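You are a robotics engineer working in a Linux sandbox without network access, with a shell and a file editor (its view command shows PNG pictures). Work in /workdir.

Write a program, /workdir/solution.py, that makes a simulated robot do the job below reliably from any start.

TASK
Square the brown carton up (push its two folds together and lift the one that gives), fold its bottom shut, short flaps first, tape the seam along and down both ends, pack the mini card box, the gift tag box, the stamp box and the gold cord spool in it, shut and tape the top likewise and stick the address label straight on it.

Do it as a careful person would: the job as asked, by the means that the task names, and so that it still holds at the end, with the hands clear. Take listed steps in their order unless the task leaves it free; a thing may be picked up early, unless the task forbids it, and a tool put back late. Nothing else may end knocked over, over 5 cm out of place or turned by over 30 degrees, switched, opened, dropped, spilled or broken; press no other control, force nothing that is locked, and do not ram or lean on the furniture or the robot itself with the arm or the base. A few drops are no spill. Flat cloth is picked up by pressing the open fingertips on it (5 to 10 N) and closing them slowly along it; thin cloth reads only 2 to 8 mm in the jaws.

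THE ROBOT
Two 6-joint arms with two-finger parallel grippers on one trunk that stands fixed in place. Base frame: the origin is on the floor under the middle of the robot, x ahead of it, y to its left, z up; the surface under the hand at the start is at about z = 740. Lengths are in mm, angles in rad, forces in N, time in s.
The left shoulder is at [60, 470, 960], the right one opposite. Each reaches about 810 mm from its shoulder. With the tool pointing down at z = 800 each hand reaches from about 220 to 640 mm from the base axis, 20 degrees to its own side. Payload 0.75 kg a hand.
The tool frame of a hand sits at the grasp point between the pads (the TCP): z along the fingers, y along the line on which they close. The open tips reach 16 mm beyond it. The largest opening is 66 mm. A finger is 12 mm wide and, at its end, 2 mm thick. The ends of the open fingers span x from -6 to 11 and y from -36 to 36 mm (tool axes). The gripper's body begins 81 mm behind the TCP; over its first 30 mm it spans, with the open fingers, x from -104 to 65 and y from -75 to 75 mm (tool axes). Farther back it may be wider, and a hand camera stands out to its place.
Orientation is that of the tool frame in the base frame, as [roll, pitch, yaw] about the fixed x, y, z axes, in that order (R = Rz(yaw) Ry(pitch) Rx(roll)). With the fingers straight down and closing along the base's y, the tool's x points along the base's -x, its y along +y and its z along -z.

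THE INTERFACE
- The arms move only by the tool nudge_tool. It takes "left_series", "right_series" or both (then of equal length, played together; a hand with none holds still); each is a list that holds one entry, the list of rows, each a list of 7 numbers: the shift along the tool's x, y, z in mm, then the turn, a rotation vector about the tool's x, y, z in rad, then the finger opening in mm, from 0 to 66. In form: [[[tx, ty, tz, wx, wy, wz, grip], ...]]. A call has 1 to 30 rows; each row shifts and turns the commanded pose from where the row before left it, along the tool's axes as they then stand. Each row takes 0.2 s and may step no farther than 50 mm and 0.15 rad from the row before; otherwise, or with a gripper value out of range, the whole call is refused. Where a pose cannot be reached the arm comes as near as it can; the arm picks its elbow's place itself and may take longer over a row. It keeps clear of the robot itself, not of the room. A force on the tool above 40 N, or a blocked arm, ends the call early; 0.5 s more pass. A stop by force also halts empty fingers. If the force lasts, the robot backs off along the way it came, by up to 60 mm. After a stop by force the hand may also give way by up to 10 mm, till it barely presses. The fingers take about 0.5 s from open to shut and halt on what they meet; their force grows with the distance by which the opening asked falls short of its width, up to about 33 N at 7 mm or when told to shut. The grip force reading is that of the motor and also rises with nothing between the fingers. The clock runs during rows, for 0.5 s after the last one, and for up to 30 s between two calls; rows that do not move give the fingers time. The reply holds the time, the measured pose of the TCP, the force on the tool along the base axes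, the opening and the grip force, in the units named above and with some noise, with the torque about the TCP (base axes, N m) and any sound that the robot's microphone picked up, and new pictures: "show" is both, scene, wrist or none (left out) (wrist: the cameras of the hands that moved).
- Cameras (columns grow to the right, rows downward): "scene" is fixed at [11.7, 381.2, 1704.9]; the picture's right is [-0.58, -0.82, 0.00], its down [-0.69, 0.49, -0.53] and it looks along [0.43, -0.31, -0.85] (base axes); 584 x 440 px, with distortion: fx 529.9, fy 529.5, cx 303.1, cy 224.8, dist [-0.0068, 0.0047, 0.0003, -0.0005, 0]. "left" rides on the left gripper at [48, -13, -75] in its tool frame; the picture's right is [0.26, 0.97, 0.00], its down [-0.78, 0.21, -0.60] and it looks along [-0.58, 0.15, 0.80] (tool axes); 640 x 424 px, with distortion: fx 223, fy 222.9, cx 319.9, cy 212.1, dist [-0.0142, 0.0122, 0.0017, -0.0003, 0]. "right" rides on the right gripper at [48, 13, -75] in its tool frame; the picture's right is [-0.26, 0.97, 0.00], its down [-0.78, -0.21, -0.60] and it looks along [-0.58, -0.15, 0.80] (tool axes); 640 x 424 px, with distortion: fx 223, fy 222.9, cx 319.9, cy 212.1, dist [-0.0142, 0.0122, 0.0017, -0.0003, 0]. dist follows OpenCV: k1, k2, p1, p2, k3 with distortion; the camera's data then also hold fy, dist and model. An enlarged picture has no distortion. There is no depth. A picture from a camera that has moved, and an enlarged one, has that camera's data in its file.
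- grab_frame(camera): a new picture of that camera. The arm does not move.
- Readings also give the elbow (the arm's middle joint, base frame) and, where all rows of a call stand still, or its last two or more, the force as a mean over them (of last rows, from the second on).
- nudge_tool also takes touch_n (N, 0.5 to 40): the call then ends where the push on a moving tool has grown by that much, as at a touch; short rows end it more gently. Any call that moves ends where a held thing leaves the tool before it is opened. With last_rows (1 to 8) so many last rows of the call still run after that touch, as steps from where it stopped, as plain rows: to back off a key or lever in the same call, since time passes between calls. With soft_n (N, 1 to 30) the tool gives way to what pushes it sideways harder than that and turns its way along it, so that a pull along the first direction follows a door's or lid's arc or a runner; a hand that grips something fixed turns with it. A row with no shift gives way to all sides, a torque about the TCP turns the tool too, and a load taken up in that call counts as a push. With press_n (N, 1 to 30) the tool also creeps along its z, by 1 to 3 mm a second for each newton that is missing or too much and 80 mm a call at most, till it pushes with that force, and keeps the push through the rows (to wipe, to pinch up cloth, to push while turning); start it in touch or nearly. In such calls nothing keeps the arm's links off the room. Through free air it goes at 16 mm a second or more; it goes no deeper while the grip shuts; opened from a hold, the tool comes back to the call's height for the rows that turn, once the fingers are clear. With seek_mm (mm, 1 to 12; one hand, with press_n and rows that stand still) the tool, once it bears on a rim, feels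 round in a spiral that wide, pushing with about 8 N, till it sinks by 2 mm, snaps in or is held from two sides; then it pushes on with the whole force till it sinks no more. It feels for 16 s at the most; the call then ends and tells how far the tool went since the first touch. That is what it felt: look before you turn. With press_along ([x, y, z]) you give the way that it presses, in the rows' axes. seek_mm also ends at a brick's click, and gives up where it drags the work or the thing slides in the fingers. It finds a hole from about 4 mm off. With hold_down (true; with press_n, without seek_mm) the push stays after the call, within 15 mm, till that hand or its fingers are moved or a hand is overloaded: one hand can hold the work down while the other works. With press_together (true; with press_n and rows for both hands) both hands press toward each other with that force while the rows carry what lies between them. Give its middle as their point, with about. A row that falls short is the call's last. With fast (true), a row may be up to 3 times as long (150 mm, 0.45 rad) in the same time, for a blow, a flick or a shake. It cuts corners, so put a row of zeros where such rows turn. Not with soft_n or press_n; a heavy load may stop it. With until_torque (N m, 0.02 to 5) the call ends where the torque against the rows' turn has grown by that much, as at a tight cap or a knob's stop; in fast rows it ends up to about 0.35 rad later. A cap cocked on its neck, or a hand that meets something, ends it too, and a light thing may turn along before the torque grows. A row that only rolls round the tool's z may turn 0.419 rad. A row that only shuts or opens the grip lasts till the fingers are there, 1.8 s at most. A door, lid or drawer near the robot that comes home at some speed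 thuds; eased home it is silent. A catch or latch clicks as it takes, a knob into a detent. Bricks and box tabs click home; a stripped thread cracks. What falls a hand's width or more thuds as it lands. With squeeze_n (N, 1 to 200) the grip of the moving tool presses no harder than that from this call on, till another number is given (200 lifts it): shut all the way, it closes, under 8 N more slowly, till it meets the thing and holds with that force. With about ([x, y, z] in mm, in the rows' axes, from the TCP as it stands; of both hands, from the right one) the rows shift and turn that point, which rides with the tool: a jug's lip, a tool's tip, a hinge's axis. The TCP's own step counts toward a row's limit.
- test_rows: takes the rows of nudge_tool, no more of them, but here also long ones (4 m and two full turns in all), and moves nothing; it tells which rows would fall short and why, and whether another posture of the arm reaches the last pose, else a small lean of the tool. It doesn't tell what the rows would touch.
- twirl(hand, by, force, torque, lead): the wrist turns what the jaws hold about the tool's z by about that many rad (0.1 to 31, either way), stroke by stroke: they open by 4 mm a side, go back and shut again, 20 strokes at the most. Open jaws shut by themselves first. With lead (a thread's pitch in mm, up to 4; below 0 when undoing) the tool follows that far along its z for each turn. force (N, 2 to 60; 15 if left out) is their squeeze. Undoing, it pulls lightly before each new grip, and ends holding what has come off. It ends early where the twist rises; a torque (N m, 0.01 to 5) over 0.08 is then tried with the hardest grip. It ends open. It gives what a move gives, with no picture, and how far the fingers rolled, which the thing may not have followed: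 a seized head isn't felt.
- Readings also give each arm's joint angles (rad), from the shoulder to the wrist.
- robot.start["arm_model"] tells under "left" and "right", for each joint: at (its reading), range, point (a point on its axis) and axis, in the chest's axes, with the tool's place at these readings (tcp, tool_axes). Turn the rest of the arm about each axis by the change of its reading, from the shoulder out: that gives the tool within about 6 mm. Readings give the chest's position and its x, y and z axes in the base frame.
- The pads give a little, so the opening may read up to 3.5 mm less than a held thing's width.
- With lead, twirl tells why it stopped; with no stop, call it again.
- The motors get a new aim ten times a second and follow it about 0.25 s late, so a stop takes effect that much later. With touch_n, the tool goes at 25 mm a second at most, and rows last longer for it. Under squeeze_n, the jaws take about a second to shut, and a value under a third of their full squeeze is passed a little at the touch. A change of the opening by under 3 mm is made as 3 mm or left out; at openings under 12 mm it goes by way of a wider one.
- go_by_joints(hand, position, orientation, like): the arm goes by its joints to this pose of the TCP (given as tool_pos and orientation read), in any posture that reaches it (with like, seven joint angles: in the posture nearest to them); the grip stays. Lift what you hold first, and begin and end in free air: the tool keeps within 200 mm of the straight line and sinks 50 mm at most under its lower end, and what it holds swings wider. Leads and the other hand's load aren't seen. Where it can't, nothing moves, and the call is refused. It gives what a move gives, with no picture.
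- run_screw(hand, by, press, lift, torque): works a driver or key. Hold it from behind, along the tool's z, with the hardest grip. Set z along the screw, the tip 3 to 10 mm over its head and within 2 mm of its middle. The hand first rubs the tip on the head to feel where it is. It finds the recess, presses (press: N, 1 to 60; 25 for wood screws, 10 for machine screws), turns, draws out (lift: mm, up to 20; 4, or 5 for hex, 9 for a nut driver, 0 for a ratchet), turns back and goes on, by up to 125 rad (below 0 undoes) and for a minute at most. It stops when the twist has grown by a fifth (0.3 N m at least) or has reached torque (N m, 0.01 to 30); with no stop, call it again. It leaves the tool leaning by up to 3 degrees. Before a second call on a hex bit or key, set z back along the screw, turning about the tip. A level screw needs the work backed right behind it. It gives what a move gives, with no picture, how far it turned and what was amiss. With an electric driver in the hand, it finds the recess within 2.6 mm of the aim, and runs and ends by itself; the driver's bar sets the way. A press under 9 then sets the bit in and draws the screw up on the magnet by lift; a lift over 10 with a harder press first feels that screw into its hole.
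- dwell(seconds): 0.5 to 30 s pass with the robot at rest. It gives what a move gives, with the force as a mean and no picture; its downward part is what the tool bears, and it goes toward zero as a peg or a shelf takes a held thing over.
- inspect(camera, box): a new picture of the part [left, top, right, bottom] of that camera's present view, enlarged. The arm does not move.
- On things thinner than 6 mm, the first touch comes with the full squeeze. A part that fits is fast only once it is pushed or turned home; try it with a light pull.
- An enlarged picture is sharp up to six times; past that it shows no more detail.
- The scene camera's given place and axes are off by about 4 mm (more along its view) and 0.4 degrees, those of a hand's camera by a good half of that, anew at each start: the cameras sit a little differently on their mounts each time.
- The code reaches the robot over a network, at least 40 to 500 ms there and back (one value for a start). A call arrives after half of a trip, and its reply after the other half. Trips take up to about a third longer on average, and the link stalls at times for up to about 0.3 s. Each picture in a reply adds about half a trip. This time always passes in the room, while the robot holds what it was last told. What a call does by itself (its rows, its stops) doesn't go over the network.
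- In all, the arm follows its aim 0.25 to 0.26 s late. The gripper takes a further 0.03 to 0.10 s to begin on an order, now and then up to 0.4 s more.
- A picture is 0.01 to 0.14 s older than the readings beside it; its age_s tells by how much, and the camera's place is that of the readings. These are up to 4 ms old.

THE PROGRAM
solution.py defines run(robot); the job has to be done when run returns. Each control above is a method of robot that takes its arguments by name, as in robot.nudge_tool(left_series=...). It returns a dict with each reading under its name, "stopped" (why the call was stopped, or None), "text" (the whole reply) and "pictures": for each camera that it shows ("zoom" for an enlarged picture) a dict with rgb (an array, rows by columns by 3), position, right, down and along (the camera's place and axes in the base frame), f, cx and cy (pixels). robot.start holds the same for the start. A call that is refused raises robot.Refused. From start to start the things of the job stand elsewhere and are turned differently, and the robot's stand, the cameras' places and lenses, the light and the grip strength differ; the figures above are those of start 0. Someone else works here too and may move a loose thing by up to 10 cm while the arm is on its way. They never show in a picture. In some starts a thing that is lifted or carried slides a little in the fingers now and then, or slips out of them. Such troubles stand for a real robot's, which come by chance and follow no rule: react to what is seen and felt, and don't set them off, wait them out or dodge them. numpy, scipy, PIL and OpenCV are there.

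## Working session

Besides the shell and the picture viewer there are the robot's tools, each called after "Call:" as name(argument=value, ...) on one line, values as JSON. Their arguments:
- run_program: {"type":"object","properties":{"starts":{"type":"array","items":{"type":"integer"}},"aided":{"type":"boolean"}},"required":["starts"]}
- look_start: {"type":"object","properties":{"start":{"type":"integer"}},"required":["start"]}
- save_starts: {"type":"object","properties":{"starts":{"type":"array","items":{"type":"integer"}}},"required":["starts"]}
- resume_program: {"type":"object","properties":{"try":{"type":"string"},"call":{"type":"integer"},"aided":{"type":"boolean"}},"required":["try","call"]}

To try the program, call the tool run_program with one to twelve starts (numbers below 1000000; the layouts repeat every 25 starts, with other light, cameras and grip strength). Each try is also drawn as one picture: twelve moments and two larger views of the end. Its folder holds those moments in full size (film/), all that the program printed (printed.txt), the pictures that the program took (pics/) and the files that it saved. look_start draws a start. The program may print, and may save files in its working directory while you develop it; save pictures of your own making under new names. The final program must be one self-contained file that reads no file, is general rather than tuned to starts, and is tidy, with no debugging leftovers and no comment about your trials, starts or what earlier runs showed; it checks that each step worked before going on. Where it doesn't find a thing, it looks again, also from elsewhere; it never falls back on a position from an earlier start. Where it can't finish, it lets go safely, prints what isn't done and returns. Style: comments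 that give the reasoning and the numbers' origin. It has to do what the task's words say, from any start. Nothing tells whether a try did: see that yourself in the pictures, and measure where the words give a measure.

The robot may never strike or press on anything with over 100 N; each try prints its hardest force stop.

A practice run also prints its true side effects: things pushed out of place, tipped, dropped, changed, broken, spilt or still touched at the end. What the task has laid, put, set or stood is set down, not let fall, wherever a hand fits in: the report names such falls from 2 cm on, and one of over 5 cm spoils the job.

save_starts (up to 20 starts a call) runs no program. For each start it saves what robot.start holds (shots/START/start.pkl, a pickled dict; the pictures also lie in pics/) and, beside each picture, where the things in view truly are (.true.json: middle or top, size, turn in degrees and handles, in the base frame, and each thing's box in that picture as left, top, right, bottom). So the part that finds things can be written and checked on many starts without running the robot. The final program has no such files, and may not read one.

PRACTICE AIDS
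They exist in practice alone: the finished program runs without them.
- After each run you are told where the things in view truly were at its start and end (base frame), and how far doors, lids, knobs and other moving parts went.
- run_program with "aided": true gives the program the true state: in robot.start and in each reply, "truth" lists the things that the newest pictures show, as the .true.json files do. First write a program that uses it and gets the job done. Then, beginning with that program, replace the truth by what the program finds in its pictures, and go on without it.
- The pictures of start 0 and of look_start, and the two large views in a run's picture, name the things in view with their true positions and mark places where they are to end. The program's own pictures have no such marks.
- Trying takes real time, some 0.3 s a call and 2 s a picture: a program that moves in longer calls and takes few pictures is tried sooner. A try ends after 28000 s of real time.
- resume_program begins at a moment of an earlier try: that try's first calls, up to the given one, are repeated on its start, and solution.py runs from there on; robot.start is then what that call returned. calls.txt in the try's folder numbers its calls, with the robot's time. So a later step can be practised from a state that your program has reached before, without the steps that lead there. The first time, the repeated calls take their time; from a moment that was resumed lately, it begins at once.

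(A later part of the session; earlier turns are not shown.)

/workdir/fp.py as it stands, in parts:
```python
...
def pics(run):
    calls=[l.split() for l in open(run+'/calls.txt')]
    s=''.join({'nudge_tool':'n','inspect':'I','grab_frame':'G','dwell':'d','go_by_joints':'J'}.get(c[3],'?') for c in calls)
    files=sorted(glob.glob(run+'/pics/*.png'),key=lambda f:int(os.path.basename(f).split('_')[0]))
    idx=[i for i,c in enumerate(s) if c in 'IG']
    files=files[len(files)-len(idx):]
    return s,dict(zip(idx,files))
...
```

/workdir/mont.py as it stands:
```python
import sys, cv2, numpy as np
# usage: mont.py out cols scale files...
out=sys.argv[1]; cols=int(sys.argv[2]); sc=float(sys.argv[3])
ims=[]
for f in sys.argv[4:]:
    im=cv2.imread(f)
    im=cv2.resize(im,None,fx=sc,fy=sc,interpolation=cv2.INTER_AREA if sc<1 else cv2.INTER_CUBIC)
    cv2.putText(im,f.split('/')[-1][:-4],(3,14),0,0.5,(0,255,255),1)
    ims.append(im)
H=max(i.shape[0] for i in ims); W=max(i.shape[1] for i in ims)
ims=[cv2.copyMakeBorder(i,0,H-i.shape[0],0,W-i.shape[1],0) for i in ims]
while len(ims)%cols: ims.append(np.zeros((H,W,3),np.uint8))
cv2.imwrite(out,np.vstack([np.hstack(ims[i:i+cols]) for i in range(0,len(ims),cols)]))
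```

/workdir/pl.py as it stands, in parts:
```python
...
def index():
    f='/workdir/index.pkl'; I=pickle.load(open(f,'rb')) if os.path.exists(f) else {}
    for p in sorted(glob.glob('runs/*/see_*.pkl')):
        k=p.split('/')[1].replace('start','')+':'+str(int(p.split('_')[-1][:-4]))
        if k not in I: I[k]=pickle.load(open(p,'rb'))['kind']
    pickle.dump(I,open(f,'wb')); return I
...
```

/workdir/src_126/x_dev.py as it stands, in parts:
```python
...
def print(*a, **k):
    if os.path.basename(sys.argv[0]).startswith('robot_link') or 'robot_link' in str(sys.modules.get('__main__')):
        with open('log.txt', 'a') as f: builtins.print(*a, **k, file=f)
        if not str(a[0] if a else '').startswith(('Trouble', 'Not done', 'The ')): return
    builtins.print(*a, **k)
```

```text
truly, at the start (base frame, mm): mini card box middle [587.0, 410.0, 761.0], turned -89.0 degrees; brown carton inside top [456.0, 174.0, 823.0], turned -103.0 degrees; gift tag box middle [497.0, 407.0, 758.0], turned -94.0 degrees; stamp box middle [409.0, 456.0, 759.0], turned -87.0 degrees; gold cord spool middle [408.0, 361.0, 761.0], turned 89.0 degrees; address label middle [452.0, -427.0, 815.0], turned -104.0 degrees; brown carton back bottom flap middle [374.0, 29.0, 751.0], turned to 0.0 degrees (shut 90.0, open 0.0); brown carton right bottom flap middle [371.0, -1.0, 745.0], turned to -0.0 degrees (shut 90.0, open 0.0); brown carton back wall middle [463.0, 8.0, 751.0], turned to 178.0 degrees (shut 90.0, open 0.0); brown carton right wall middle [457.0, -21.0, 745.0], turned to 2.0 degrees (shut 90.0, open 0.0); brown carton front bottom flap middle [410.0, 185.0, 742.0], turned to 0.0 degrees (shut 90.0, open 0.0); brown carton left bottom flap middle [421.0, 213.0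, 748.0], turned to 0.0 degrees (shut 90.0, open 0.0); brown carton right top flap middle [542.0, -41.0, 745.0], turned to -0.0 degrees (shut 90.0, open 0.0); brown carton back top flap middle [552.0, -12.0, 751.0], turned to 0.0 degrees (shut 90.0, open 0.0); brown carton left wall middle [506.0, 193.0, 748.0], turned to 2.0 degrees (shut 90.0, open 0.0); goods tray middle [497.0, 412.0, 745.0], turned -91.0 degrees
truly, at the end (base frame, mm): brown carton middle [469.0, 53.0, 792.0], turned -36.0 degrees; address label middle [398.0, -45.0, 845.0], turned 54.0 degrees; brown carton left top flap middle [367.0, 28.0, 839.0], turned to 90.0 degrees (shut 90.0, open 0.0); brown carton back top flap middle [402.0, -50.0, 843.0], turned to 90.2 degrees (shut 90.0, open 0.0); brown carton front top flap middle [445.0, 20.0, 843.0], turned to 90.2 degrees (shut 90.0, open 0.0); brown carton left wall middle [333.0, 51.0, 792.0], turned to 87.6 degrees (shut 90.0, open 0.0); brown carton back wall middle [377.0, -83.0, 792.0], turned to 92.4 degrees (shut 90.0, open 0.0); brown carton right top flap middle [480.0, -58.0, 837.0], turned to 93.4 degrees (shut 90.0, open 0.0); brown carton right wall middle [513.0, -81.0, 792.0], turned to 87.6 degrees (shut 90.0, open 0.0); red tape gun middle [518.0, -251.0, 769.0], turned -12.0 degrees; label feeder middle [477.0, -433.0, 777.0], turned -104.0 degrees; goods tray middle [497.0, 412.0, 745.0], turned -91.0 degrees
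truly, parts that move: brown carton back bottom flap turns from 90 (shut) to 0 (open) degrees: 0 at the start, -41.8 to 90.4 on the way, 90 at the end; brown carton right bottom flap turns from 90 (shut) to 0 (open) degrees: -0 at the start, -0.1 to 154.7 on the way, 89.7 at the end; brown carton back wall turns from 90 (shut) to 0 (open) degrees: 178 at the start, 45 to 178 on the way, 92.4 at the end; brown carton right wall turns from 90 (shut) to 0 (open) degrees: 2 at the start, 2 to 135 on the way, 87.6 at the end; brown carton front bottom flap turns from 90 (shut) to 0 (open) degrees: 0 at the start, -48.6 to 90.3 on the way, 90 at the end; brown carton left bottom flap turns from 90 (shut) to 0 (open) degrees: 0 at the start, 0 to 151.8 on the way, 89.7 at the end; brown carton right top flap turns from 90 (shut) to 0 (open) degrees: -0 at the start, -0 to 156.5 on the way, 93.4 at the end; brown carton back top flap turns from 90 (shut) to 0 (open) degrees: 0 at the start, -48 to 90.4 on the way, 90.2 at the end
The carton is packed, taped and labelled; the label is 0.8 degrees off the seam.

start 348: the program ran to its end; ended at 1601 s after 745 calls; force stops 0; side effects: none; picture: runs/127_start348/film.png
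truly, at the start (base frame, mm): brown carton middle [478.0, 129.0, 742.0], turned -94.0 degrees; mini card box middle [588.0, 386.0, 761.0], turned -96.0 degrees; brown carton inside top [433.0, 133.0, 823.0], turned -94.0 degrees; gift tag box middle [498.0, 393.0, 758.0], turned -101.0 degrees; stamp box middle [417.0, 452.0, 759.0], turned -94.0 degrees; gold cord spool middle [405.0, 358.0, 761.0], turned 82.0 degrees; address label middle [421.0, -430.0, 815.0], turned -71.0 degrees; brown carton back bottom flap middle [374.0, -23.0, 751.0], turned to 0.0 degrees (shut 90.0, open 0.0); brown carton right bottom flap middle [376.0, -53.0, 745.0], turned to -0.0 degrees (shut 90.0, open 0.0); goods tray middle [499.0, 398.0, 745.0], turned -98.0 degrees; brown carton back wall middle [465.0, -30.0, 751.0], turned to 178.0 degrees (shut 90.0, open 0.0); brown carton right wall middle [463.0, -60.0, 745.0], turned to 2.0 degrees (shut 90.0, open 0.0); brown carton front bottom flap middle [386.0, 136.0, 742.0], turned to 0.0 degrees (shut 90.0, open 0.0); brown carton left bottom flap middle [393.0, 166.0, 748.0], turned to 0.0 degrees (shut 90.0, open 0.0); brown carton left wall middle [480.0, 159.0, 748.0], turned to 2.0 degrees (shut 90.0, open 0.0); brown carton back top flap middle [556.0, -37.0, 751.0], turned to 0.0 degrees (shut 90.0, open 0.0)
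truly, at the end (base frame, mm): brown carton middle [473.0, 69.0, 792.0], turned -37.0 degrees; address label middle [403.0, -30.0, 845.0], turned -127.0 degrees; brown carton left top flap middle [371.0, 46.0, 839.0], turned to 89.9 degrees (shut 90.0, open 0.0); brown carton back top flap middle [404.0, -33.0, 843.0], turned to 90.2 degrees (shut 90.0, open 0.0); brown carton front top flap middle [449.0, 37.0, 843.0], turned to 90.2 degrees (shut 90.0, open 0.0); brown carton right top flap middle [482.0, -42.0, 839.0], turned to 90.0 degrees (shut 90.0, open 0.0); brown carton back wall middle [380.0, -65.0, 792.0], turned to 92.4 degrees (shut 90.0, open 0.0); brown carton left wall middle [337.0, 69.0, 792.0], turned to 87.6 degrees (shut 90.0, open 0.0); brown carton right wall middle [516.0, -66.0, 792.0], turned to 87.6 degrees (shut 90.0, open 0.0); red tape gun middle [500.0, -226.0, 769.0], turned -11.0 degrees; label feeder middle [446.0, -422.0, 777.0], turned -71.0 degrees; goods tray middle [499.0, 398.0, 745.0], turned -98.0 degrees
truly, parts that move: brown carton back bottom flap turns from 90 (shut) to 0 (open) degrees: 0 at the start, -44.8 to 90.4 on the way, 90 at the end; brown carton right bottom flap turns from 90 (shut) to 0 (open) degrees: -0 at the start, -0.1 to 153.6 on the way, 89.7 at the end; brown carton back wall turns from 90 (shut) to 0 (open) degrees: 178 at the start, 45 to 178 on the way, 92.4 at the end; brown carton right wall turns from 90 (shut) to 0 (open) degrees: 2 at the start, 2 to 135 on the way, 87.6 at the end; brown carton front bottom flap turns from 90 (shut) to 0 (open) degrees: 0 at the start, -48.5 to 90.4 on the way, 90 at the end; brown carton left bottom flap turns from 90 (shut) to 0 (open) degrees: 0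 at the start, 0 to 152 on the way, 89.7 at the end; brown carton left wall turns from 90 (shut) to 0 (open) degrees: 2 at the start, 2 to 135 on the way, 87.6 at the end; brown carton back top flap turns from 90 (shut) to 0 (open) degrees: 0 at the start, -47.9 to 90.3 on the way, 90.2 at the end
Trouble: the stamp box has moved.
The carton is packed, taped and labelled; the label is 0.3 degrees off the seam.

start 349: the program ran to its end; ended at 1298 s after 736 calls; force stops 0; side effects: none; picture: runs/127_start349/film.png
truly, at the start (base frame, mm): brown carton middle [464.0, 185.0, 742.0], turned -104.0 degrees; mini card box middle [605.0, 472.0, 761.0], turned -76.0 degrees; brown carton inside top [421.0, 196.0, 823.0], turned -104.0 degrees; gift tag box middle [518.0, 448.0, 758.0], turned -81.0 degrees; stamp box middle [422.0, 476.0, 759.0], turned -74.0 degrees; gold cord spool middle [442.0, 383.0, 761.0], turned 102.0 degrees; address label middle [426.0, -382.0, 815.0], turned -79.0 degrees; brown carton back bottom flap middle [336.0, 52.0, 751.0], turned to 0.0 degrees (shut 90.0, open 0.0); brown carton right bottom flap middle [333.0, 22.0, 745.0], turned to -0.0 degrees (shut 90.0, open 0.0); brown carton back wall middle [425.0, 30.0, 751.0], turned to 178.0 degrees (shut 90.0, open 0.0); brown carton right wall middle [417.0, 0.0, 745.0], turned to 2.0 degrees (shut 90.0, open 0.0); goods tray middle [517.0, 453.0, 745.0], turned -78.0 degrees; brown carton right top flap middle [502.0, -21.0, 745.0], turned to -0.0 degrees (shut 90.0, open 0.0); brown carton left bottom flap middle [387.0, 235.0, 748.0], turned to 0.0 degrees (shut 90.0, open 0.0); brown carton back top flap middle [513.0, 7.0, 751.0], turned to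 0.0 degrees (shut 90.0, open 0.0); brown carton front bottom flap middle [375.0, 207.0, 742.0], turned to 0.0 degrees (shut 90.0, open 0.0)
truly, at the end (base frame, mm): brown carton middle [440.0, 80.0, 792.0], turned -36.0 degrees; address label middle [372.0, -23.0, 845.0], turned -126.0 degrees; brown carton left top flap middle [338.0, 54.0, 839.0], turned to 89.9 degrees (shut 90.0, open 0.0); brown carton back top flap middle [373.0, -24.0, 843.0], turned to 90.2 degrees (shut 90.0, open 0.0); brown carton front top flap middle [416.0, 47.0, 843.0], turned to 90.2 degrees (shut 90.0, open 0.0); brown carton left wall middle [304.0, 77.0, 792.0], turned to 87.6 degrees (shut 90.0, open 0.0); brown carton right top flap middle [452.0, -31.0, 839.0], turned to 90.0 degrees (shut 90.0, open 0.0); brown carton back wall middle [350.0, -57.0, 792.0], turned to 92.4 degrees (shut 90.0, open 0.0); brown carton right wall middle [485.0, -54.0, 792.0], turned to 87.6 degrees (shut 90.0, open 0.0); red tape gun middle [506.0, -192.0, 769.0], turned -15.0 degrees; label feeder middle [452.0, -376.0, 777.0], turned -79.0 degrees
truly, parts that move: brown carton back bottom flap turns from 90 (shut) to 0 (open) degrees: 0 at the start, -41.8 to 90.4 on the way, 90 at the end; brown carton right bottom flap turns from 90 (shut) to 0 (open) degrees: -0 at the start, -0.1 to 154.4 on the way, 89.7 at the end; brown carton back wall turns from 90 (shut) to 0 (open) degrees: 178 at the start, 45 to 178 on the way, 92.4 at the end; brown carton right wall turns from 90 (shut) to 0 (open) degrees: 2 at the start, 2 to 135 on the way, 87.6 at the end; brown carton right top flap turns from 90 (shut) to 0 (open) degrees: -0 at the start, -0 to 150.8 on the way, 90 at the end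; brown carton left bottom flap turns from 90 (shut) to 0 (open) degrees: 0 at the start, 0 to 151.2 on the way, 89.7 at the end; brown carton back top flap turns from 90 (shut) to 0 (open) degrees: 0 at the start, -48.4 to 90.4 on the way, 90.2 at the end; brown carton front bottom flap turns from 90 (shut) to 0 (open) degrees: 0 at the start, -48.9 to 90.3 on the way, 90 at the end
The carton is packed, taped and labelled; the label is 0.4 degrees off the seam.

start 350: the program ran to its end; ended at 1297 s after 736 calls; force stops 0; side effects: none; picture: runs/127_start350/film.png
truly, at the start (base frame, mm): brown carton middle [409.0, 135.0, 742.0], turned -105.0 degrees; mini card box middle [572.0, 436.0, 761.0], turned -72.0 degrees; brown carton inside top [365.0, 146.0, 823.0], turned -105.0 degrees; gift tag box middle [487.0, 406.0, 758.0], turned -77.0 degrees; stamp box middle [389.0, 427.0, 759.0], turned -70.0 degrees; gold cord spool middle [416.0, 336.0, 761.0], turned 106.0 degrees; address label middle [396.0, -424.0, 815.0], turned -85.0 degrees; brown carton back bottom flap middle [280.0, 3.0, 751.0], turned to 0.0 degrees (shut 90.0, open 0.0); brown carton right bottom flap middle [276.0, -27.0, 745.0], turned to -0.0 degrees (shut 90.0, open 0.0); brown carton back wall middle [368.0, -20.0, 751.0], turned to 178.0 degrees (shut 90.0, open 0.0); brown carton right wall middle [361.0, -49.0, 745.0], turned to 2.0 degrees (shut 90.0, open 0.0); goods tray middle [486.0, 411.0, 745.0], turned -74.0 degrees; brown carton back top flap middle [457.0, -43.0, 751.0], turned to 0.0 degrees (shut 90.0, open 0.0); brown carton right top flap middle [446.0, -71.0, 745.0], turned to -0.0 degrees (shut 90.0, open 0.0); brown carton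 left bottom flap middle [331.0, 186.0, 748.0], turned to 0.0 degrees (shut 90.0, open 0.0); brown carton front bottom flap middle [320.0, 158.0, 742.0], turned to 0.0 degrees (shut 90.0, open 0.0)
truly, at the end (base frame, mm): brown carton middle [472.0, 66.0, 792.0], turned -36.0 degrees; address label middle [406.0, -35.0, 845.0], turned -126.0 degrees; brown carton left top flap middle [370.0, 40.0, 839.0], turned to 89.9 degrees (shut 90.0, open 0.0); brown carton back top flap middle [406.0, -38.0, 843.0], turned to 90.2 degrees (shut 90.0, open 0.0); brown carton front top flap middle [448.0, 33.0, 843.0], turned to 90.2 degrees (shut 90.0, open 0.0); brown carton right top flap middle [484.0, -46.0, 839.0], turned to 89.9 degrees (shut 90.0, open 0.0); brown carton back wall middle [382.0, -71.0, 792.0], turned to 92.4 degrees (shut 90.0, open 0.0); brown carton left wall middle [336.0, 63.0, 792.0], turned to 87.6 degrees (shut 90.0, open 0.0); red tape gun middle [494.0, -233.0, 769.0], turned -13.0 degrees; brown carton right wall middle [518.0, -68.0, 792.0], turned to 87.6 degrees (shut 90.0, open 0.0); label feeder middle [422.0, -422.0, 777.0], turned -85.0 degrees; goods tray middle [486.0, 411.0, 745.0], turned -74.0 degrees
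truly, parts that move: brown carton back bottom flap turns from 90 (shut) to 0 (open) degrees: 0 at the start, -38.4 to 90.4 on the way, 90 at the end; brown carton right bottom flap turns from 90 (shut) to 0 (open) degrees: -0 at the start, -0.1 to 154.3 on the way, 89.7 at the end; brown carton back wall turns from 90 (shut) to 0 (open) degrees: 178 at the start, 45.1 to 178 on the way, 92.4 at the end; brown carton right wall turns from 90 (shut) to 0 (open) degrees: 2 at the start, 2 to 134.9 on the way, 87.6 at the end; brown carton back top flap turns from 90 (shut) to 0 (open) degrees: 0 at the start, -48.4 to 90.3 on the way, 90.2 at the end; brown carton right top flap turns from 90 (shut) to 0 (open) degrees: -0 at the start, -0 to 150.4 on the way, 89.9 at the end; brown carton left bottom flap turns from 90 (shut) to 0 (open) degrees: 0 at the start, 0 to 151.5 on the way, 89.7 at the end; brown carton front bottom flap turns from 90 (shut) to 0 (open) degrees: 0 at the start, -49.4 to 90.4 on the way, 90 at the end
The carton is packed, taped and labelled; the label is 0.4 degrees off the seam.

start 351: the program ran to its end; ended at 1485 s after 727 calls; force stops 0; side effects: none; picture: runs/127_start351/film.png
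truly, at the start (base frame, mm): brown carton middle [378.0, 127.0, 742.0], turned -97.0 degrees; mini card box middle [526.0, 371.0, 761.0], turned -96.0 degrees; brown carton inside top [334.0, 132.0, 823.0], turned -97.0 degrees; gift tag box middle [436.0, 378.0, 758.0], turned -101.0 degrees; stamp box middle [355.0, 438.0, 759.0], turned -94.0 degrees; gold cord spool middle [342.0, 344.0, 761.0], turned 82.0 degrees; address label middle [331.0, -429.0, 815.0], turned -70.0 degrees; brown carton back bottom flap middle [267.0, -20.0, 751.0], turned to 0.0 degrees (shut 90.0, open 0.0); brown carton back wall middle [358.0, -32.0, 751.0], turned to 178.0 degrees (shut 90.0, open 0.0); brown carton front bottom flap middle [287.0, 138.0, 742.0], turned to 0.0 degrees (shut 90.0, open 0.0); brown carton left bottom flap middle [295.0, 168.0, 748.0], turned to 0.0 degrees (shut 90.0, open 0.0); brown carton back top flap middle [448.0, -44.0, 751.0], turned to 0.0 degrees (shut 90.0, open 0.0); brown carton left wall middle [382.0, 157.0, 748.0], turned to 2.0 degrees (shut 90.0, open 0.0); goods tray middle [437.0, 383.0, 745.0], turned -98.0 degrees; brown carton front top flap middle [469.0, 115.0, 742.0], turned to 0.0 degrees (shut 90.0, open 0.0); brown carton left top flap middle [469.0, 145.0, 748.0], turned to 0.0 degrees (shut 90.0, open 0.0)
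truly, at the end (base frame, mm): brown carton middle [468.0, 74.0, 792.0], turned -37.0 degrees; address label middle [400.0, -26.0, 845.0], turned -127.0 degrees; brown carton left top flap middle [366.0, 50.0, 839.0], turned to 89.9 degrees (shut 90.0, open 0.0); brown carton back top flap middle [401.0, -29.0, 843.0], turned to 90.2 degrees (shut 90.0, open 0.0); brown carton front top flap middle [444.0, 41.0, 843.0], turned to 90.2 degrees (shut 90.0, open 0.0); brown carton right top flap middle [479.0, -37.0, 839.0], turned to 89.9 degrees (shut 90.0, open 0.0); brown carton back wall middle [376.0, -61.0, 792.0], turned to 92.4 degrees (shut 90.0, open 0.0); brown carton left wall middle [332.0, 73.0, 792.0], turned to 87.6 degrees (shut 90.0, open 0.0); red tape gun middle [433.0, -226.0, 769.0], turned 2.0 degrees; brown carton right wall middle [512.0, -60.0, 792.0], turned to 87.6 degrees (shut 90.0, open 0.0); label feeder middle [355.0, -420.0, 777.0], turned -70.0 degrees; goods tray middle [437.0, 383.0, 745.0], turned -98.0 degrees
truly, parts that move: brown carton back bottom flap turns from 90 (shut) to 0 (open) degrees: 0 at the start, -40.7 to 90.4 on the way, 90 at the end; brown carton back wall turns from 90 (shut) to 0 (open) degrees: 178 at the start, 45 to 178 on the way, 92.4 at the end; brown carton front bottom flap turns from 90 (shut) to 0 (open) degrees: 0 at the start, -49.3 to 90.3 on the way, 90 at the end; brown carton left bottom flap turns from 90 (shut) to 0 (open) degrees: 0 at the start, 0 to 151.4 on the way, 89.7 at the end; brown carton back top flap turns from 90 (shut) to 0 (open) degrees: 0 at the start, -49.1 to 90.3 on the way, 90.2 at the end; brown carton left wall turns from 90 (shut) to 0 (open) degrees: 2 at the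 start, 2 to 135 on the way, 87.6 at the end; brown carton front top flap turns from 90 (shut) to 0 (open) degrees: 0 at the start, -42.4 to 90.3 on the way, 90.2 at the end; brown carton left top flap turns from 90 (shut) to 0 (open) degrees: 0 at the start, 0 to 109.8 on the way, 89.9 at the end
The carton is packed, taped and labelled; the label is 0.8 degrees off the seam.

start 352: the program ran to its end; ended at 1589 s after 727 calls; force stops 0; side effects: none; picture: runs/127_start352/film.png
truly, at the start (base frame, mm): brown carton middle [469.0, -43.0, 742.0], turned -76.0 degrees; mini card box middle [532.0, 256.0, 761.0], turned -88.0 degrees; brown carton inside top [426.0, -54.0, 823.0], turned -76.0 degrees; gift tag box middle [442.0, 252.0, 758.0], turned -93.0 degrees; stamp box middle [354.0, 300.0, 759.0], turned -86.0 degrees; gold cord spool middle [354.0, 205.0, 761.0], turned 90.0 degrees; address label middle [381.0, -545.0, 815.0], turned -81.0 degrees; goods tray middle [442.0, 257.0, 745.0], turned -90.0 degrees; brown carton front bottom flap middle [381.0, -66.0, 742.0], turned to 0.0 degrees (shut 90.0, open 0.0); brown carton left bottom flap middle [377.0, -36.0, 748.0], turned to 0.0 degrees (shut 90.0, open 0.0); brown carton back bottom flap middle [420.0, -221.0, 751.0], turned to 0.0 degrees (shut 90.0, open 0.0); brown carton left wall middle [462.0, -14.0, 748.0], turned to 2.0 degrees (shut 90.0, open 0.0); brown carton back wall middle [509.0, -198.0, 751.0], turned to 178.0 degrees (shut 90.0, open 0.0); brown carton left top flap middle [546.0, 7.0, 748.0], turned to 0.0 degrees (shut 90.0, open 0.0); brown carton front top flap middle [558.0, -21.0, 742.0], turned to 0.0 degrees (shut 90.0, open 0.0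); red tape gun middle [451.0, -383.0, 769.0], turned 4.0 degrees
truly, at the end (base frame, mm): brown carton middle [475.0, 51.0, 792.0], turned -37.0 degrees; address label middle [407.0, -48.0, 845.0], turned -127.0 degrees; brown carton left top flap middle [373.0, 27.0, 839.0], turned to 89.9 degrees (shut 90.0, open 0.0); brown carton back top flap middle [407.0, -51.0, 843.0], turned to 90.2 degrees (shut 90.0, open 0.0); brown carton front top flap middle [451.0, 18.0, 843.0], turned to 90.2 degrees (shut 90.0, open 0.0); brown carton right top flap middle [485.0, -60.0, 836.0], turned to 93.8 degrees (shut 90.0, open 0.0); brown carton left wall middle [339.0, 50.0, 792.0], turned to 87.6 degrees (shut 90.0, open 0.0); brown carton back wall middle [383.0, -84.0, 792.0], turned to 92.4 degrees (shut 90.0, open 0.0); goods tray middle [442.0, 257.0, 745.0], turned -90.0 degrees; brown carton right wall middle [518.0, -83.0, 792.0], turned to 87.6 degrees (shut 90.0, open 0.0); red tape gun middle [459.0, -389.0, 769.0], turned 1.0 degrees; label feeder middle [407.0, -541.0, 777.0], turned -81.0 degrees
truly, parts that move: brown carton front bottom flap turns from 90 (shut) to 0 (open) degrees: 0 at the start, -48.9 to 90.4 on the way, 90 at the end; brown carton left bottom flap turns from 90 (shut) to 0 (open) degrees: 0 at the start, 0 to 151.1 on the way, 89.7 at the end; brown carton back bottom flap turns from 90 (shut) to 0 (open) degrees: 0 at the start, -40 to 90.4 on the way, 90 at the end; brown carton left wall turns from 90 (shut) to 0 (open) degrees: 2 at the start, 2 to 135 on the way, 87.6 at the end; brown carton back wall turns from 90 (shut) to 0 (open) degrees: 178 at the start, 45 to 178 on the way, 92.4 at the end; brown carton left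 top flap turns from 90 (shut) to 0 (open) degrees: 0 at the start, 0 to 109.7 on the way, 89.9 at the end; brown carton front top flap turns from 90 (shut) to 0 (open) degrees: 0 at the start, -43.4 to 90.4 on the way, 90.2 at the end; brown carton back top flap turns from 90 (shut) to 0 (open) degrees: 0 at the start, -47.9 to 90.4 on the way, 90.2 at the end
The carton is packed, taped and labelled; the label is 0.5 degrees off the seam.
```

```bash
cd /workdir && python3 mont.py v/b.png 4 0.5 $(for r in runs/127_*; do ls $r/pics/*.png | sort -V | tail -2 | head -1; done); cat fp.py; cat runs/127_start341/printed.txt; grep -n -i -E "stop|left the" runs/127_start341/calls.txt | head; head -5 runs/127_start341/calls.txt; ls runs/127_start341 runs/127_start341/film
```

```text
# fp.py RUN: pictures of the open packed carton just before the top's long flaps
import sys,glob,re,os
def pics(run):
    calls=[l.split() for l in open(run+'/calls.txt')]
    s=''.join({'nudge_tool':'n','inspect':'I','grab_frame':'G','dwell':'d','go_by_joints':'J'}.get(c[3],'?') for c in calls)
    files=sorted(glob.glob(run+'/pics/*.png'),key=lambda f:int(os.path.basename(f).split('_')[0]))
    idx=[i for i,c in enumerate(s) if c in 'IG']
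    files=files[len(files)-len(idx):]
    return s,dict(zip(idx,files))
if __name__=='__main__':
    for run in sorted(glob.glob('runs/%s_*'%sys.argv[1])):
        s,f=pics(run)
        m=[m for m in re.finditer(sys.argv[2],s)]
        print(f[m[int(sys.argv[3])].start()+int(sys.argv[4])],end=' ')
A move ended early: stopped in row 7 (right hand): the held thing left the tool; the commanded pose is now the measured one.
Trouble: a move did not run through.
The carton is packed, taped and labelled; the label is 0.4 degrees off the seam.
1 1.0 s go_by_joints
2 2.1 s go_by_joints
3 2.4 s grab_frame
4 7.0 s nudge_tool
5 8.4 s dwell
runs/127_start341:
calls.txt
film
film.png
pics
printed.txt
solution.py

runs/127_start341/film:
00_0s.png
01_32s.png
02_88s.png
03_165s.png
04_256s.png
05_362s.png
06_501s.png
07_695s.png
08_906s.png
09_1120s.png
10_1312s.png
11_1526s.png
```

View /workdir/v/b.png

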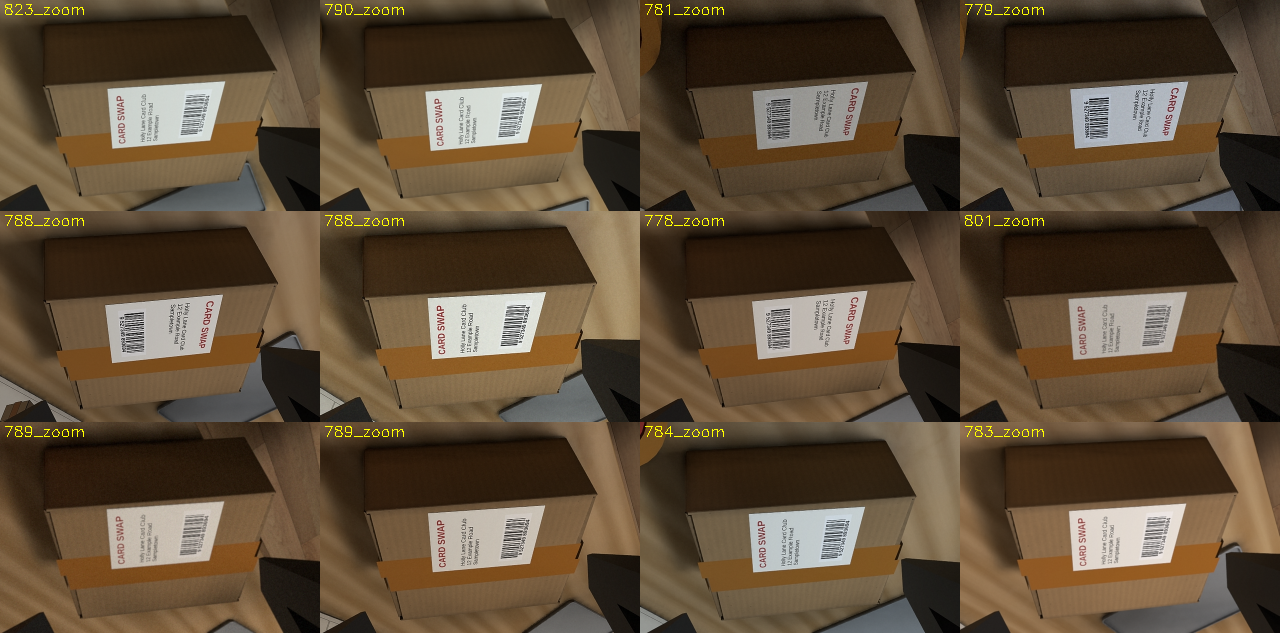

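```bash
cd /workdir && python3 mont.py v/c.png 4 0.5 $(python3 fp.py 127 'n{13,17}(III)nIIIn{11,13}III' -1 0 2>/dev/null) 2>&1 | tail -1; python3 - <<'E'
import glob,re
from fp import pics
for run in sorted(glob.glob('runs/127_*'))[:2]:
    s,f=pics(run); print(run); print(s)
E
cat tp.py | head -40
```

```text
ValueError: max() iterable argument is empty
runs/127_start341
JJGndIIIndIIndIIIndIIndIIndIInnIIInnIIInnIIInnIInnIInnIInnIIInIIInnnnnnIIInIIInnnnnnnnnnnnGIInnIIInnIIInnnnnnnnIIInIIInnnnnnnnIIInIGInnnnnnnnnnIIInIIInnnnnnnnnnnnnnnIIInIIInnnnnnnnnnnnnnnIIInIIInnnnnnnnIIInIIInnnnnnnnnIGInnnnnnIIInnIInGIInnnnnGIInJnInnnnnnnnnnnIGInIGInnnnnnIGInnnnnnnnnIGInnnnnnnnIGInnnnnnnnnnnnnIIInnnnnnJnnIIInIIInnnnnnnnIIInIIInnnnnnnnIIInIIInnnnnnnnIIInnGIInnnnnnnnnnIIInnIInInnnnnnnnnnnIIInnnnnIInnIInInnnnnnnnnnnIIInnnnnGInnIInInnnnnnnnnnIIInnnnnIInnIInInnnnnnnnGIInnnnnGInIIInnnnnnnnnnnnnnnIIInIIInnnnnnnnnnnnIIInIIInnnnnnnnIIInGIInnnnnnnIGInnnnnnIIInnIInGIInnnnnnnGIInJnInnnnnnnnnnnJJnnnGIInJnnIIInnIInGIInnnnnnnGIInJnInnnnnnnnnIGInIGInnnnnnnnIGInnnnnnnIGInnnnnnnnIGInnnnnnnnnnnnIIInnnnnnJnnIIInnIInnnIInnnnnnnnnnIIIGInnnnnnnnnIIInnnnnnnnnIII
runs/127_start342
JJGndIIIndIIndIIIndIIndIIndIInnIIInnIIInnIIInnIInnIInnIInnIIInIIInnnnnnIIInnIIInnnnnnnnnnnnGIInnnIIInnIIInnnnnnnnIIInIIInnnnnnnnIIInGIInnnnnnnnnnIIInIIInnnnnnnnnnnnnnnIIInIIInnnnnnnnnnnnnnnIIInIIInnnnnnnnIIInIIInnnnnnnnnIGInnnnnnIIInnIInGIInnnnnGIInJnInnnnnnnnnnnnIGInIGInnnnnnnIGInnnnnnnnnIGInnnnnnnnnIGInnnnnnnnnnnnnnIGInnnnnnJnnIIInIIInnnnnnnnIIInnIIInnnnnnnnIIInIIInnnnnnnnIIInnIIInnnnnnnnnnIIInnIInInnnnnnnnnnnnnnIIInnnnnIInnIInInnnnnnnnnnnnnnGIInnnnnGInnIInInnnnnnnnnnIIInnnnnIInnIInInnnnnnnnnnGIInnnnnGInIIInnnnnnnnnnnnnnnIIInIIInnnnnnnnnnnnIIInIIInnnnnnnnIIInGIInnnnnnnIGInnnnnnIIInnIInGIInnnnnGIInJnInnnnnnnnnIGInIGInnnnnnnIGInnnnnnnnnIGInnnnnnnnIGInnnnnnnnnnnnnIIInnnnnnJnnIIInnIInnnnnIInnnnnnnnnnnIIIGInnnnnnnnnIIInnnnnnnnnIII
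import glob, re, sys
for f in sorted(glob.glob('runs/%s*/log.txt' % sys.argv[1])):
    out = f[5:8] + '_' + f[14:17]
    for seg in open(f).read().split('seal \n')[1:]:
        A = re.findall(r'lay \((.*?)\) \[(.*?)\]', seg)
        if len(A) < 3: continue
        ev = ''.join('|' if 'lay (' in l else ''.join(w[0] for w in re.findall('rip|snap', l)) if 'heard' in l else '' for l in seg.split('\n'))
        t = re.search(r'tails(.*)', seg)
        out += '  %s %-32s %s' % (A[2][1].split()[0], ev, ' '.join(t.group(1).split()[2::3]) if t else '')
    print(out)
```

```bash
cd /workdir && cat > chk.py <<'E'
# chk.py RUN: montages of packed contents, and of tape ends
import glob,re,sys,subprocess
from fp import pics
packed=[];tails=[];tails2=[]
for run in sorted(glob.glob('runs/%s_*'%sys.argv[1])):
    s,f=pics(run)
    m=list(re.finditer(r'n{13,17}(III)nIIIn{11,13}III',s))
    if m: packed.append(f[m[-1].start(1)+1])
    m=list(re.finditer(r'n{12,15}([IG]{3})n{6}J',s))
    print(run,len(m))
    if m:
        tails += [f[m[0].start(1)+k] for k in range(3)]
        tails2 += [f[m[-1].start(1)+k] for k in range(3)]
subprocess.run(['python3','mont.py','v/c.png','4','0.5']+packed)
subprocess.run(['python3','mont.py','v/d.png','6','0.4']+tails)
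subprocess.run(['python3','mont.py','v/e.png','6','0.4']+tails2)
E
python3 chk.py 127
```

```text
runs/127_start341 2
runs/127_start342 2
runs/127_start343 2
runs/127_start344 2
runs/127_start345 2
runs/127_start346 2
runs/127_start347 2
runs/127_start348 2
runs/127_start349 2
runs/127_start350 2
runs/127_start351 2
runs/127_start352 2
```

View /workdir/v/c.png

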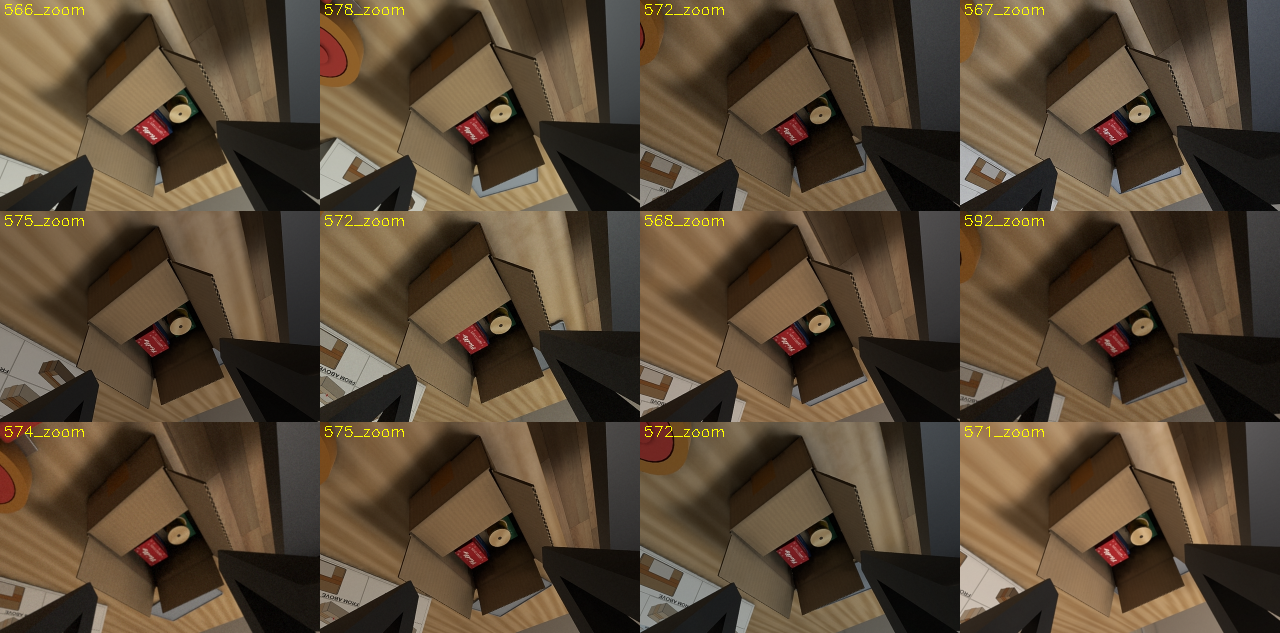

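View /workdir/v/d.png

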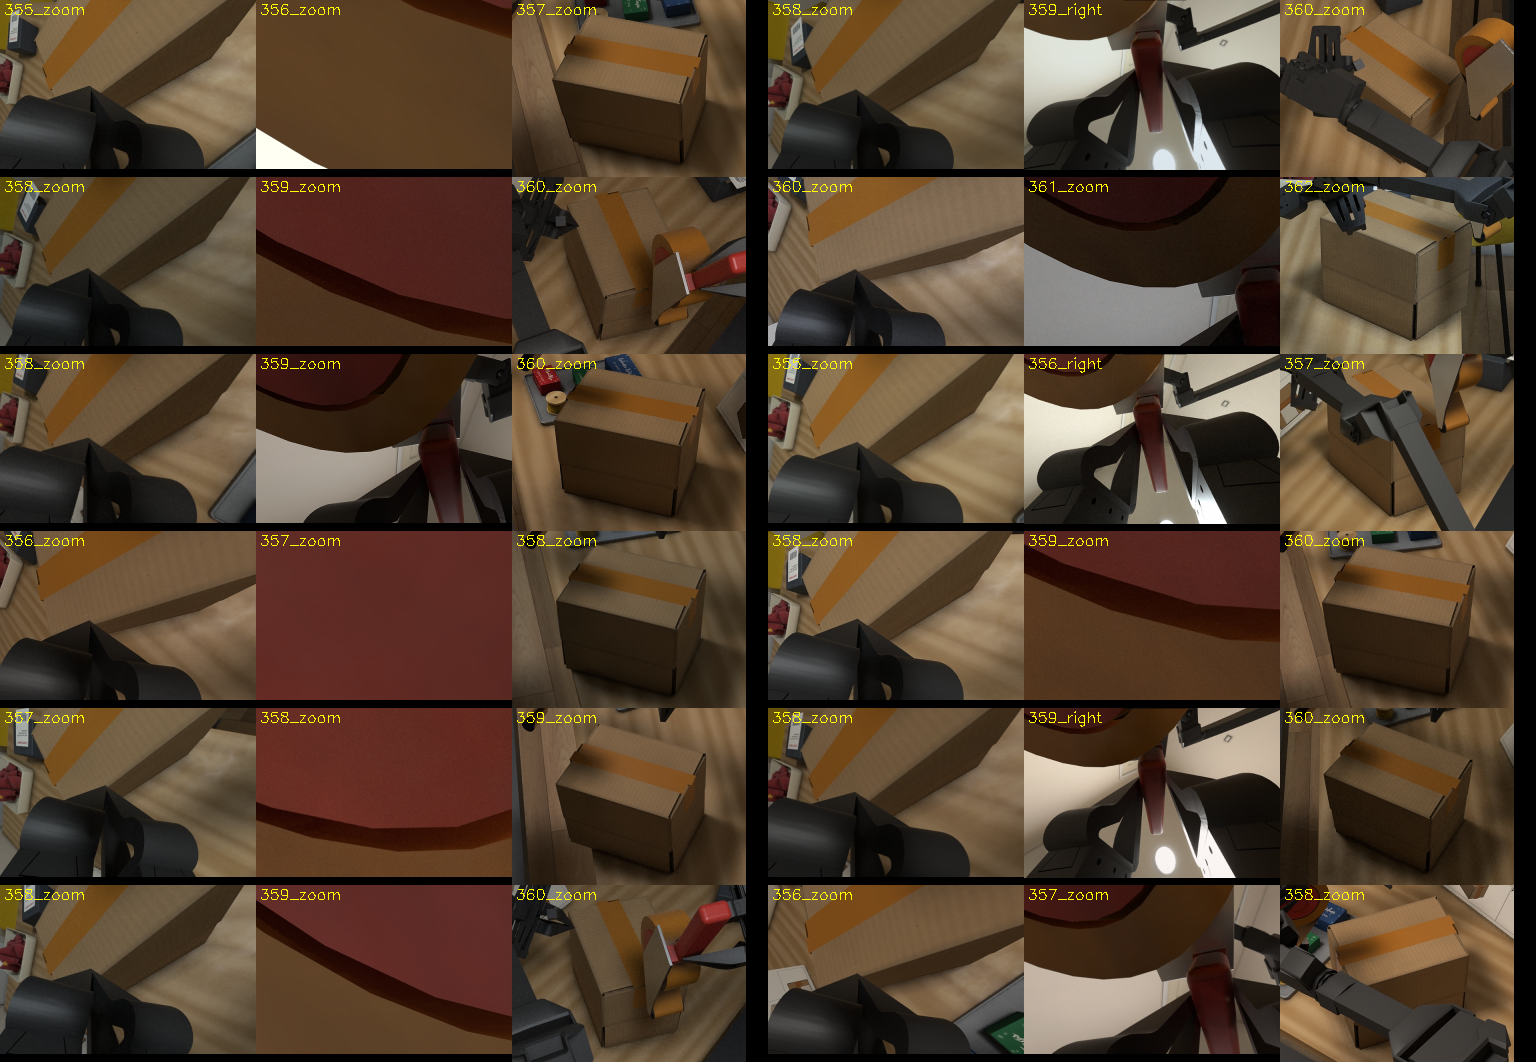

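```bash
cd /workdir && python3 - <<'E'
import subprocess
from fp import pics
s,f=pics('runs/127_start341')
i=s.index('JJnnnGII',10)
print(i)
ks=[k for k in sorted(f) if i-22<k<i+45]
print(ks)
subprocess.run(['python3','mont.py','v/a.png','5','0.45']+[f[k] for k in ks])
E
sed -n 605,630p runs/127_start341/calls.txt; grep -n "^def \|^class " solution.py | sed -n 1,400p | awk -F: '{printf "%s:%s  ", $1, $2}' | sed 's/def //g; s/([^)]*)//g' | fold -w 200
```

```text
607
[589, 590, 591, 595, 612, 613, 614, 619, 620, 621, 624, 625, 627, 628, 629, 637, 638, 639, 643]
605 1205.9 s nudge_tool
606 1208.2 s nudge_tool
607 1210.8 s nudge_tool
608 1211.8 s go_by_joints
609 1213.0 s go_by_joints
610 1214.6 s nudge_tool
611 1217.0 s nudge_tool
612 1219.4 s nudge_tool
613 1219.7 s grab_frame
614 1220.2 s inspect
615 1220.8 s inspect
616 1225.6 s nudge_tool
617 1230.2 s go_by_joints
618 1233.3 s nudge_tool
619 1235.1 s nudge_tool
620 1235.4 s inspect
621 1235.9 s inspect
622 1236.5 s inspect
623 1240.2 s nudge_tool
624 1241.6 s nudge_tool
625 1241.9 s inspect
626 1242.5 s inspect
627 1245.9 s nudge_tool
628 1246.2 s grab_frame
629 1246.8 s inspect
630 1247.3 s inspect
37:class Trouble  41:opposite  45:unit  50:rot  55:rotvec  59:pose, R=None)  67:inv  71:at  76:shifted  80:turn_about  85:axes  95:blend  100:gap  105:wrap  109:heading  113:level  117:skyward  122:rx
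  127:ry  132:rz  137:class Chain  240:camera_pose  245:class View  284:sample  293:class Arm  373:class Rig  530:gaze  537:find_leaflet  549:leaflet_tracks  609:adjust  670:face  681:seek_leaflet  69
1:calibrate  718:tip_pose  723:box  729:cylinder  734:placed  738:box_corners  743:hand_balls  759:arm_balls  776:class Obstacles  806:leans  813:stances  821:gripping  829:strain  837:within_reach  8
43:choose  879:choose_both  895:route  941:class Carton  1031:lying_carton))  1048:gun_balls  1055:gun_grip  1061:gun_pose  1074:good_balls  1087:hanging_label  1103:grid  1107:ring  1111:box_model  1
119:spool_model  1125:lying_spool_model  1131:tray_model  1138:gun_model  1149:label_model  1156:feeder_model  1182:stroke  1189:find_edges  1206:arm_cover  1213:class Sight  1259:solid_edges  1277:un
hidden  1295:class Outline  1333:fit  1376:moved  1381:search  1397:colour_share  1409:match  1420:find  1426:fit_carton  1468:carton_tracks  1482:search_carton  1494:tape_gaps  1539:flap_torque  1544
:pinning  1549:lifting  1562:pinching  1567:label_place  1572:laying  1582:dabbing  1591:class Workplace  1803:class Folding  2308:class Packing  2814:class Job  2907:run  
```

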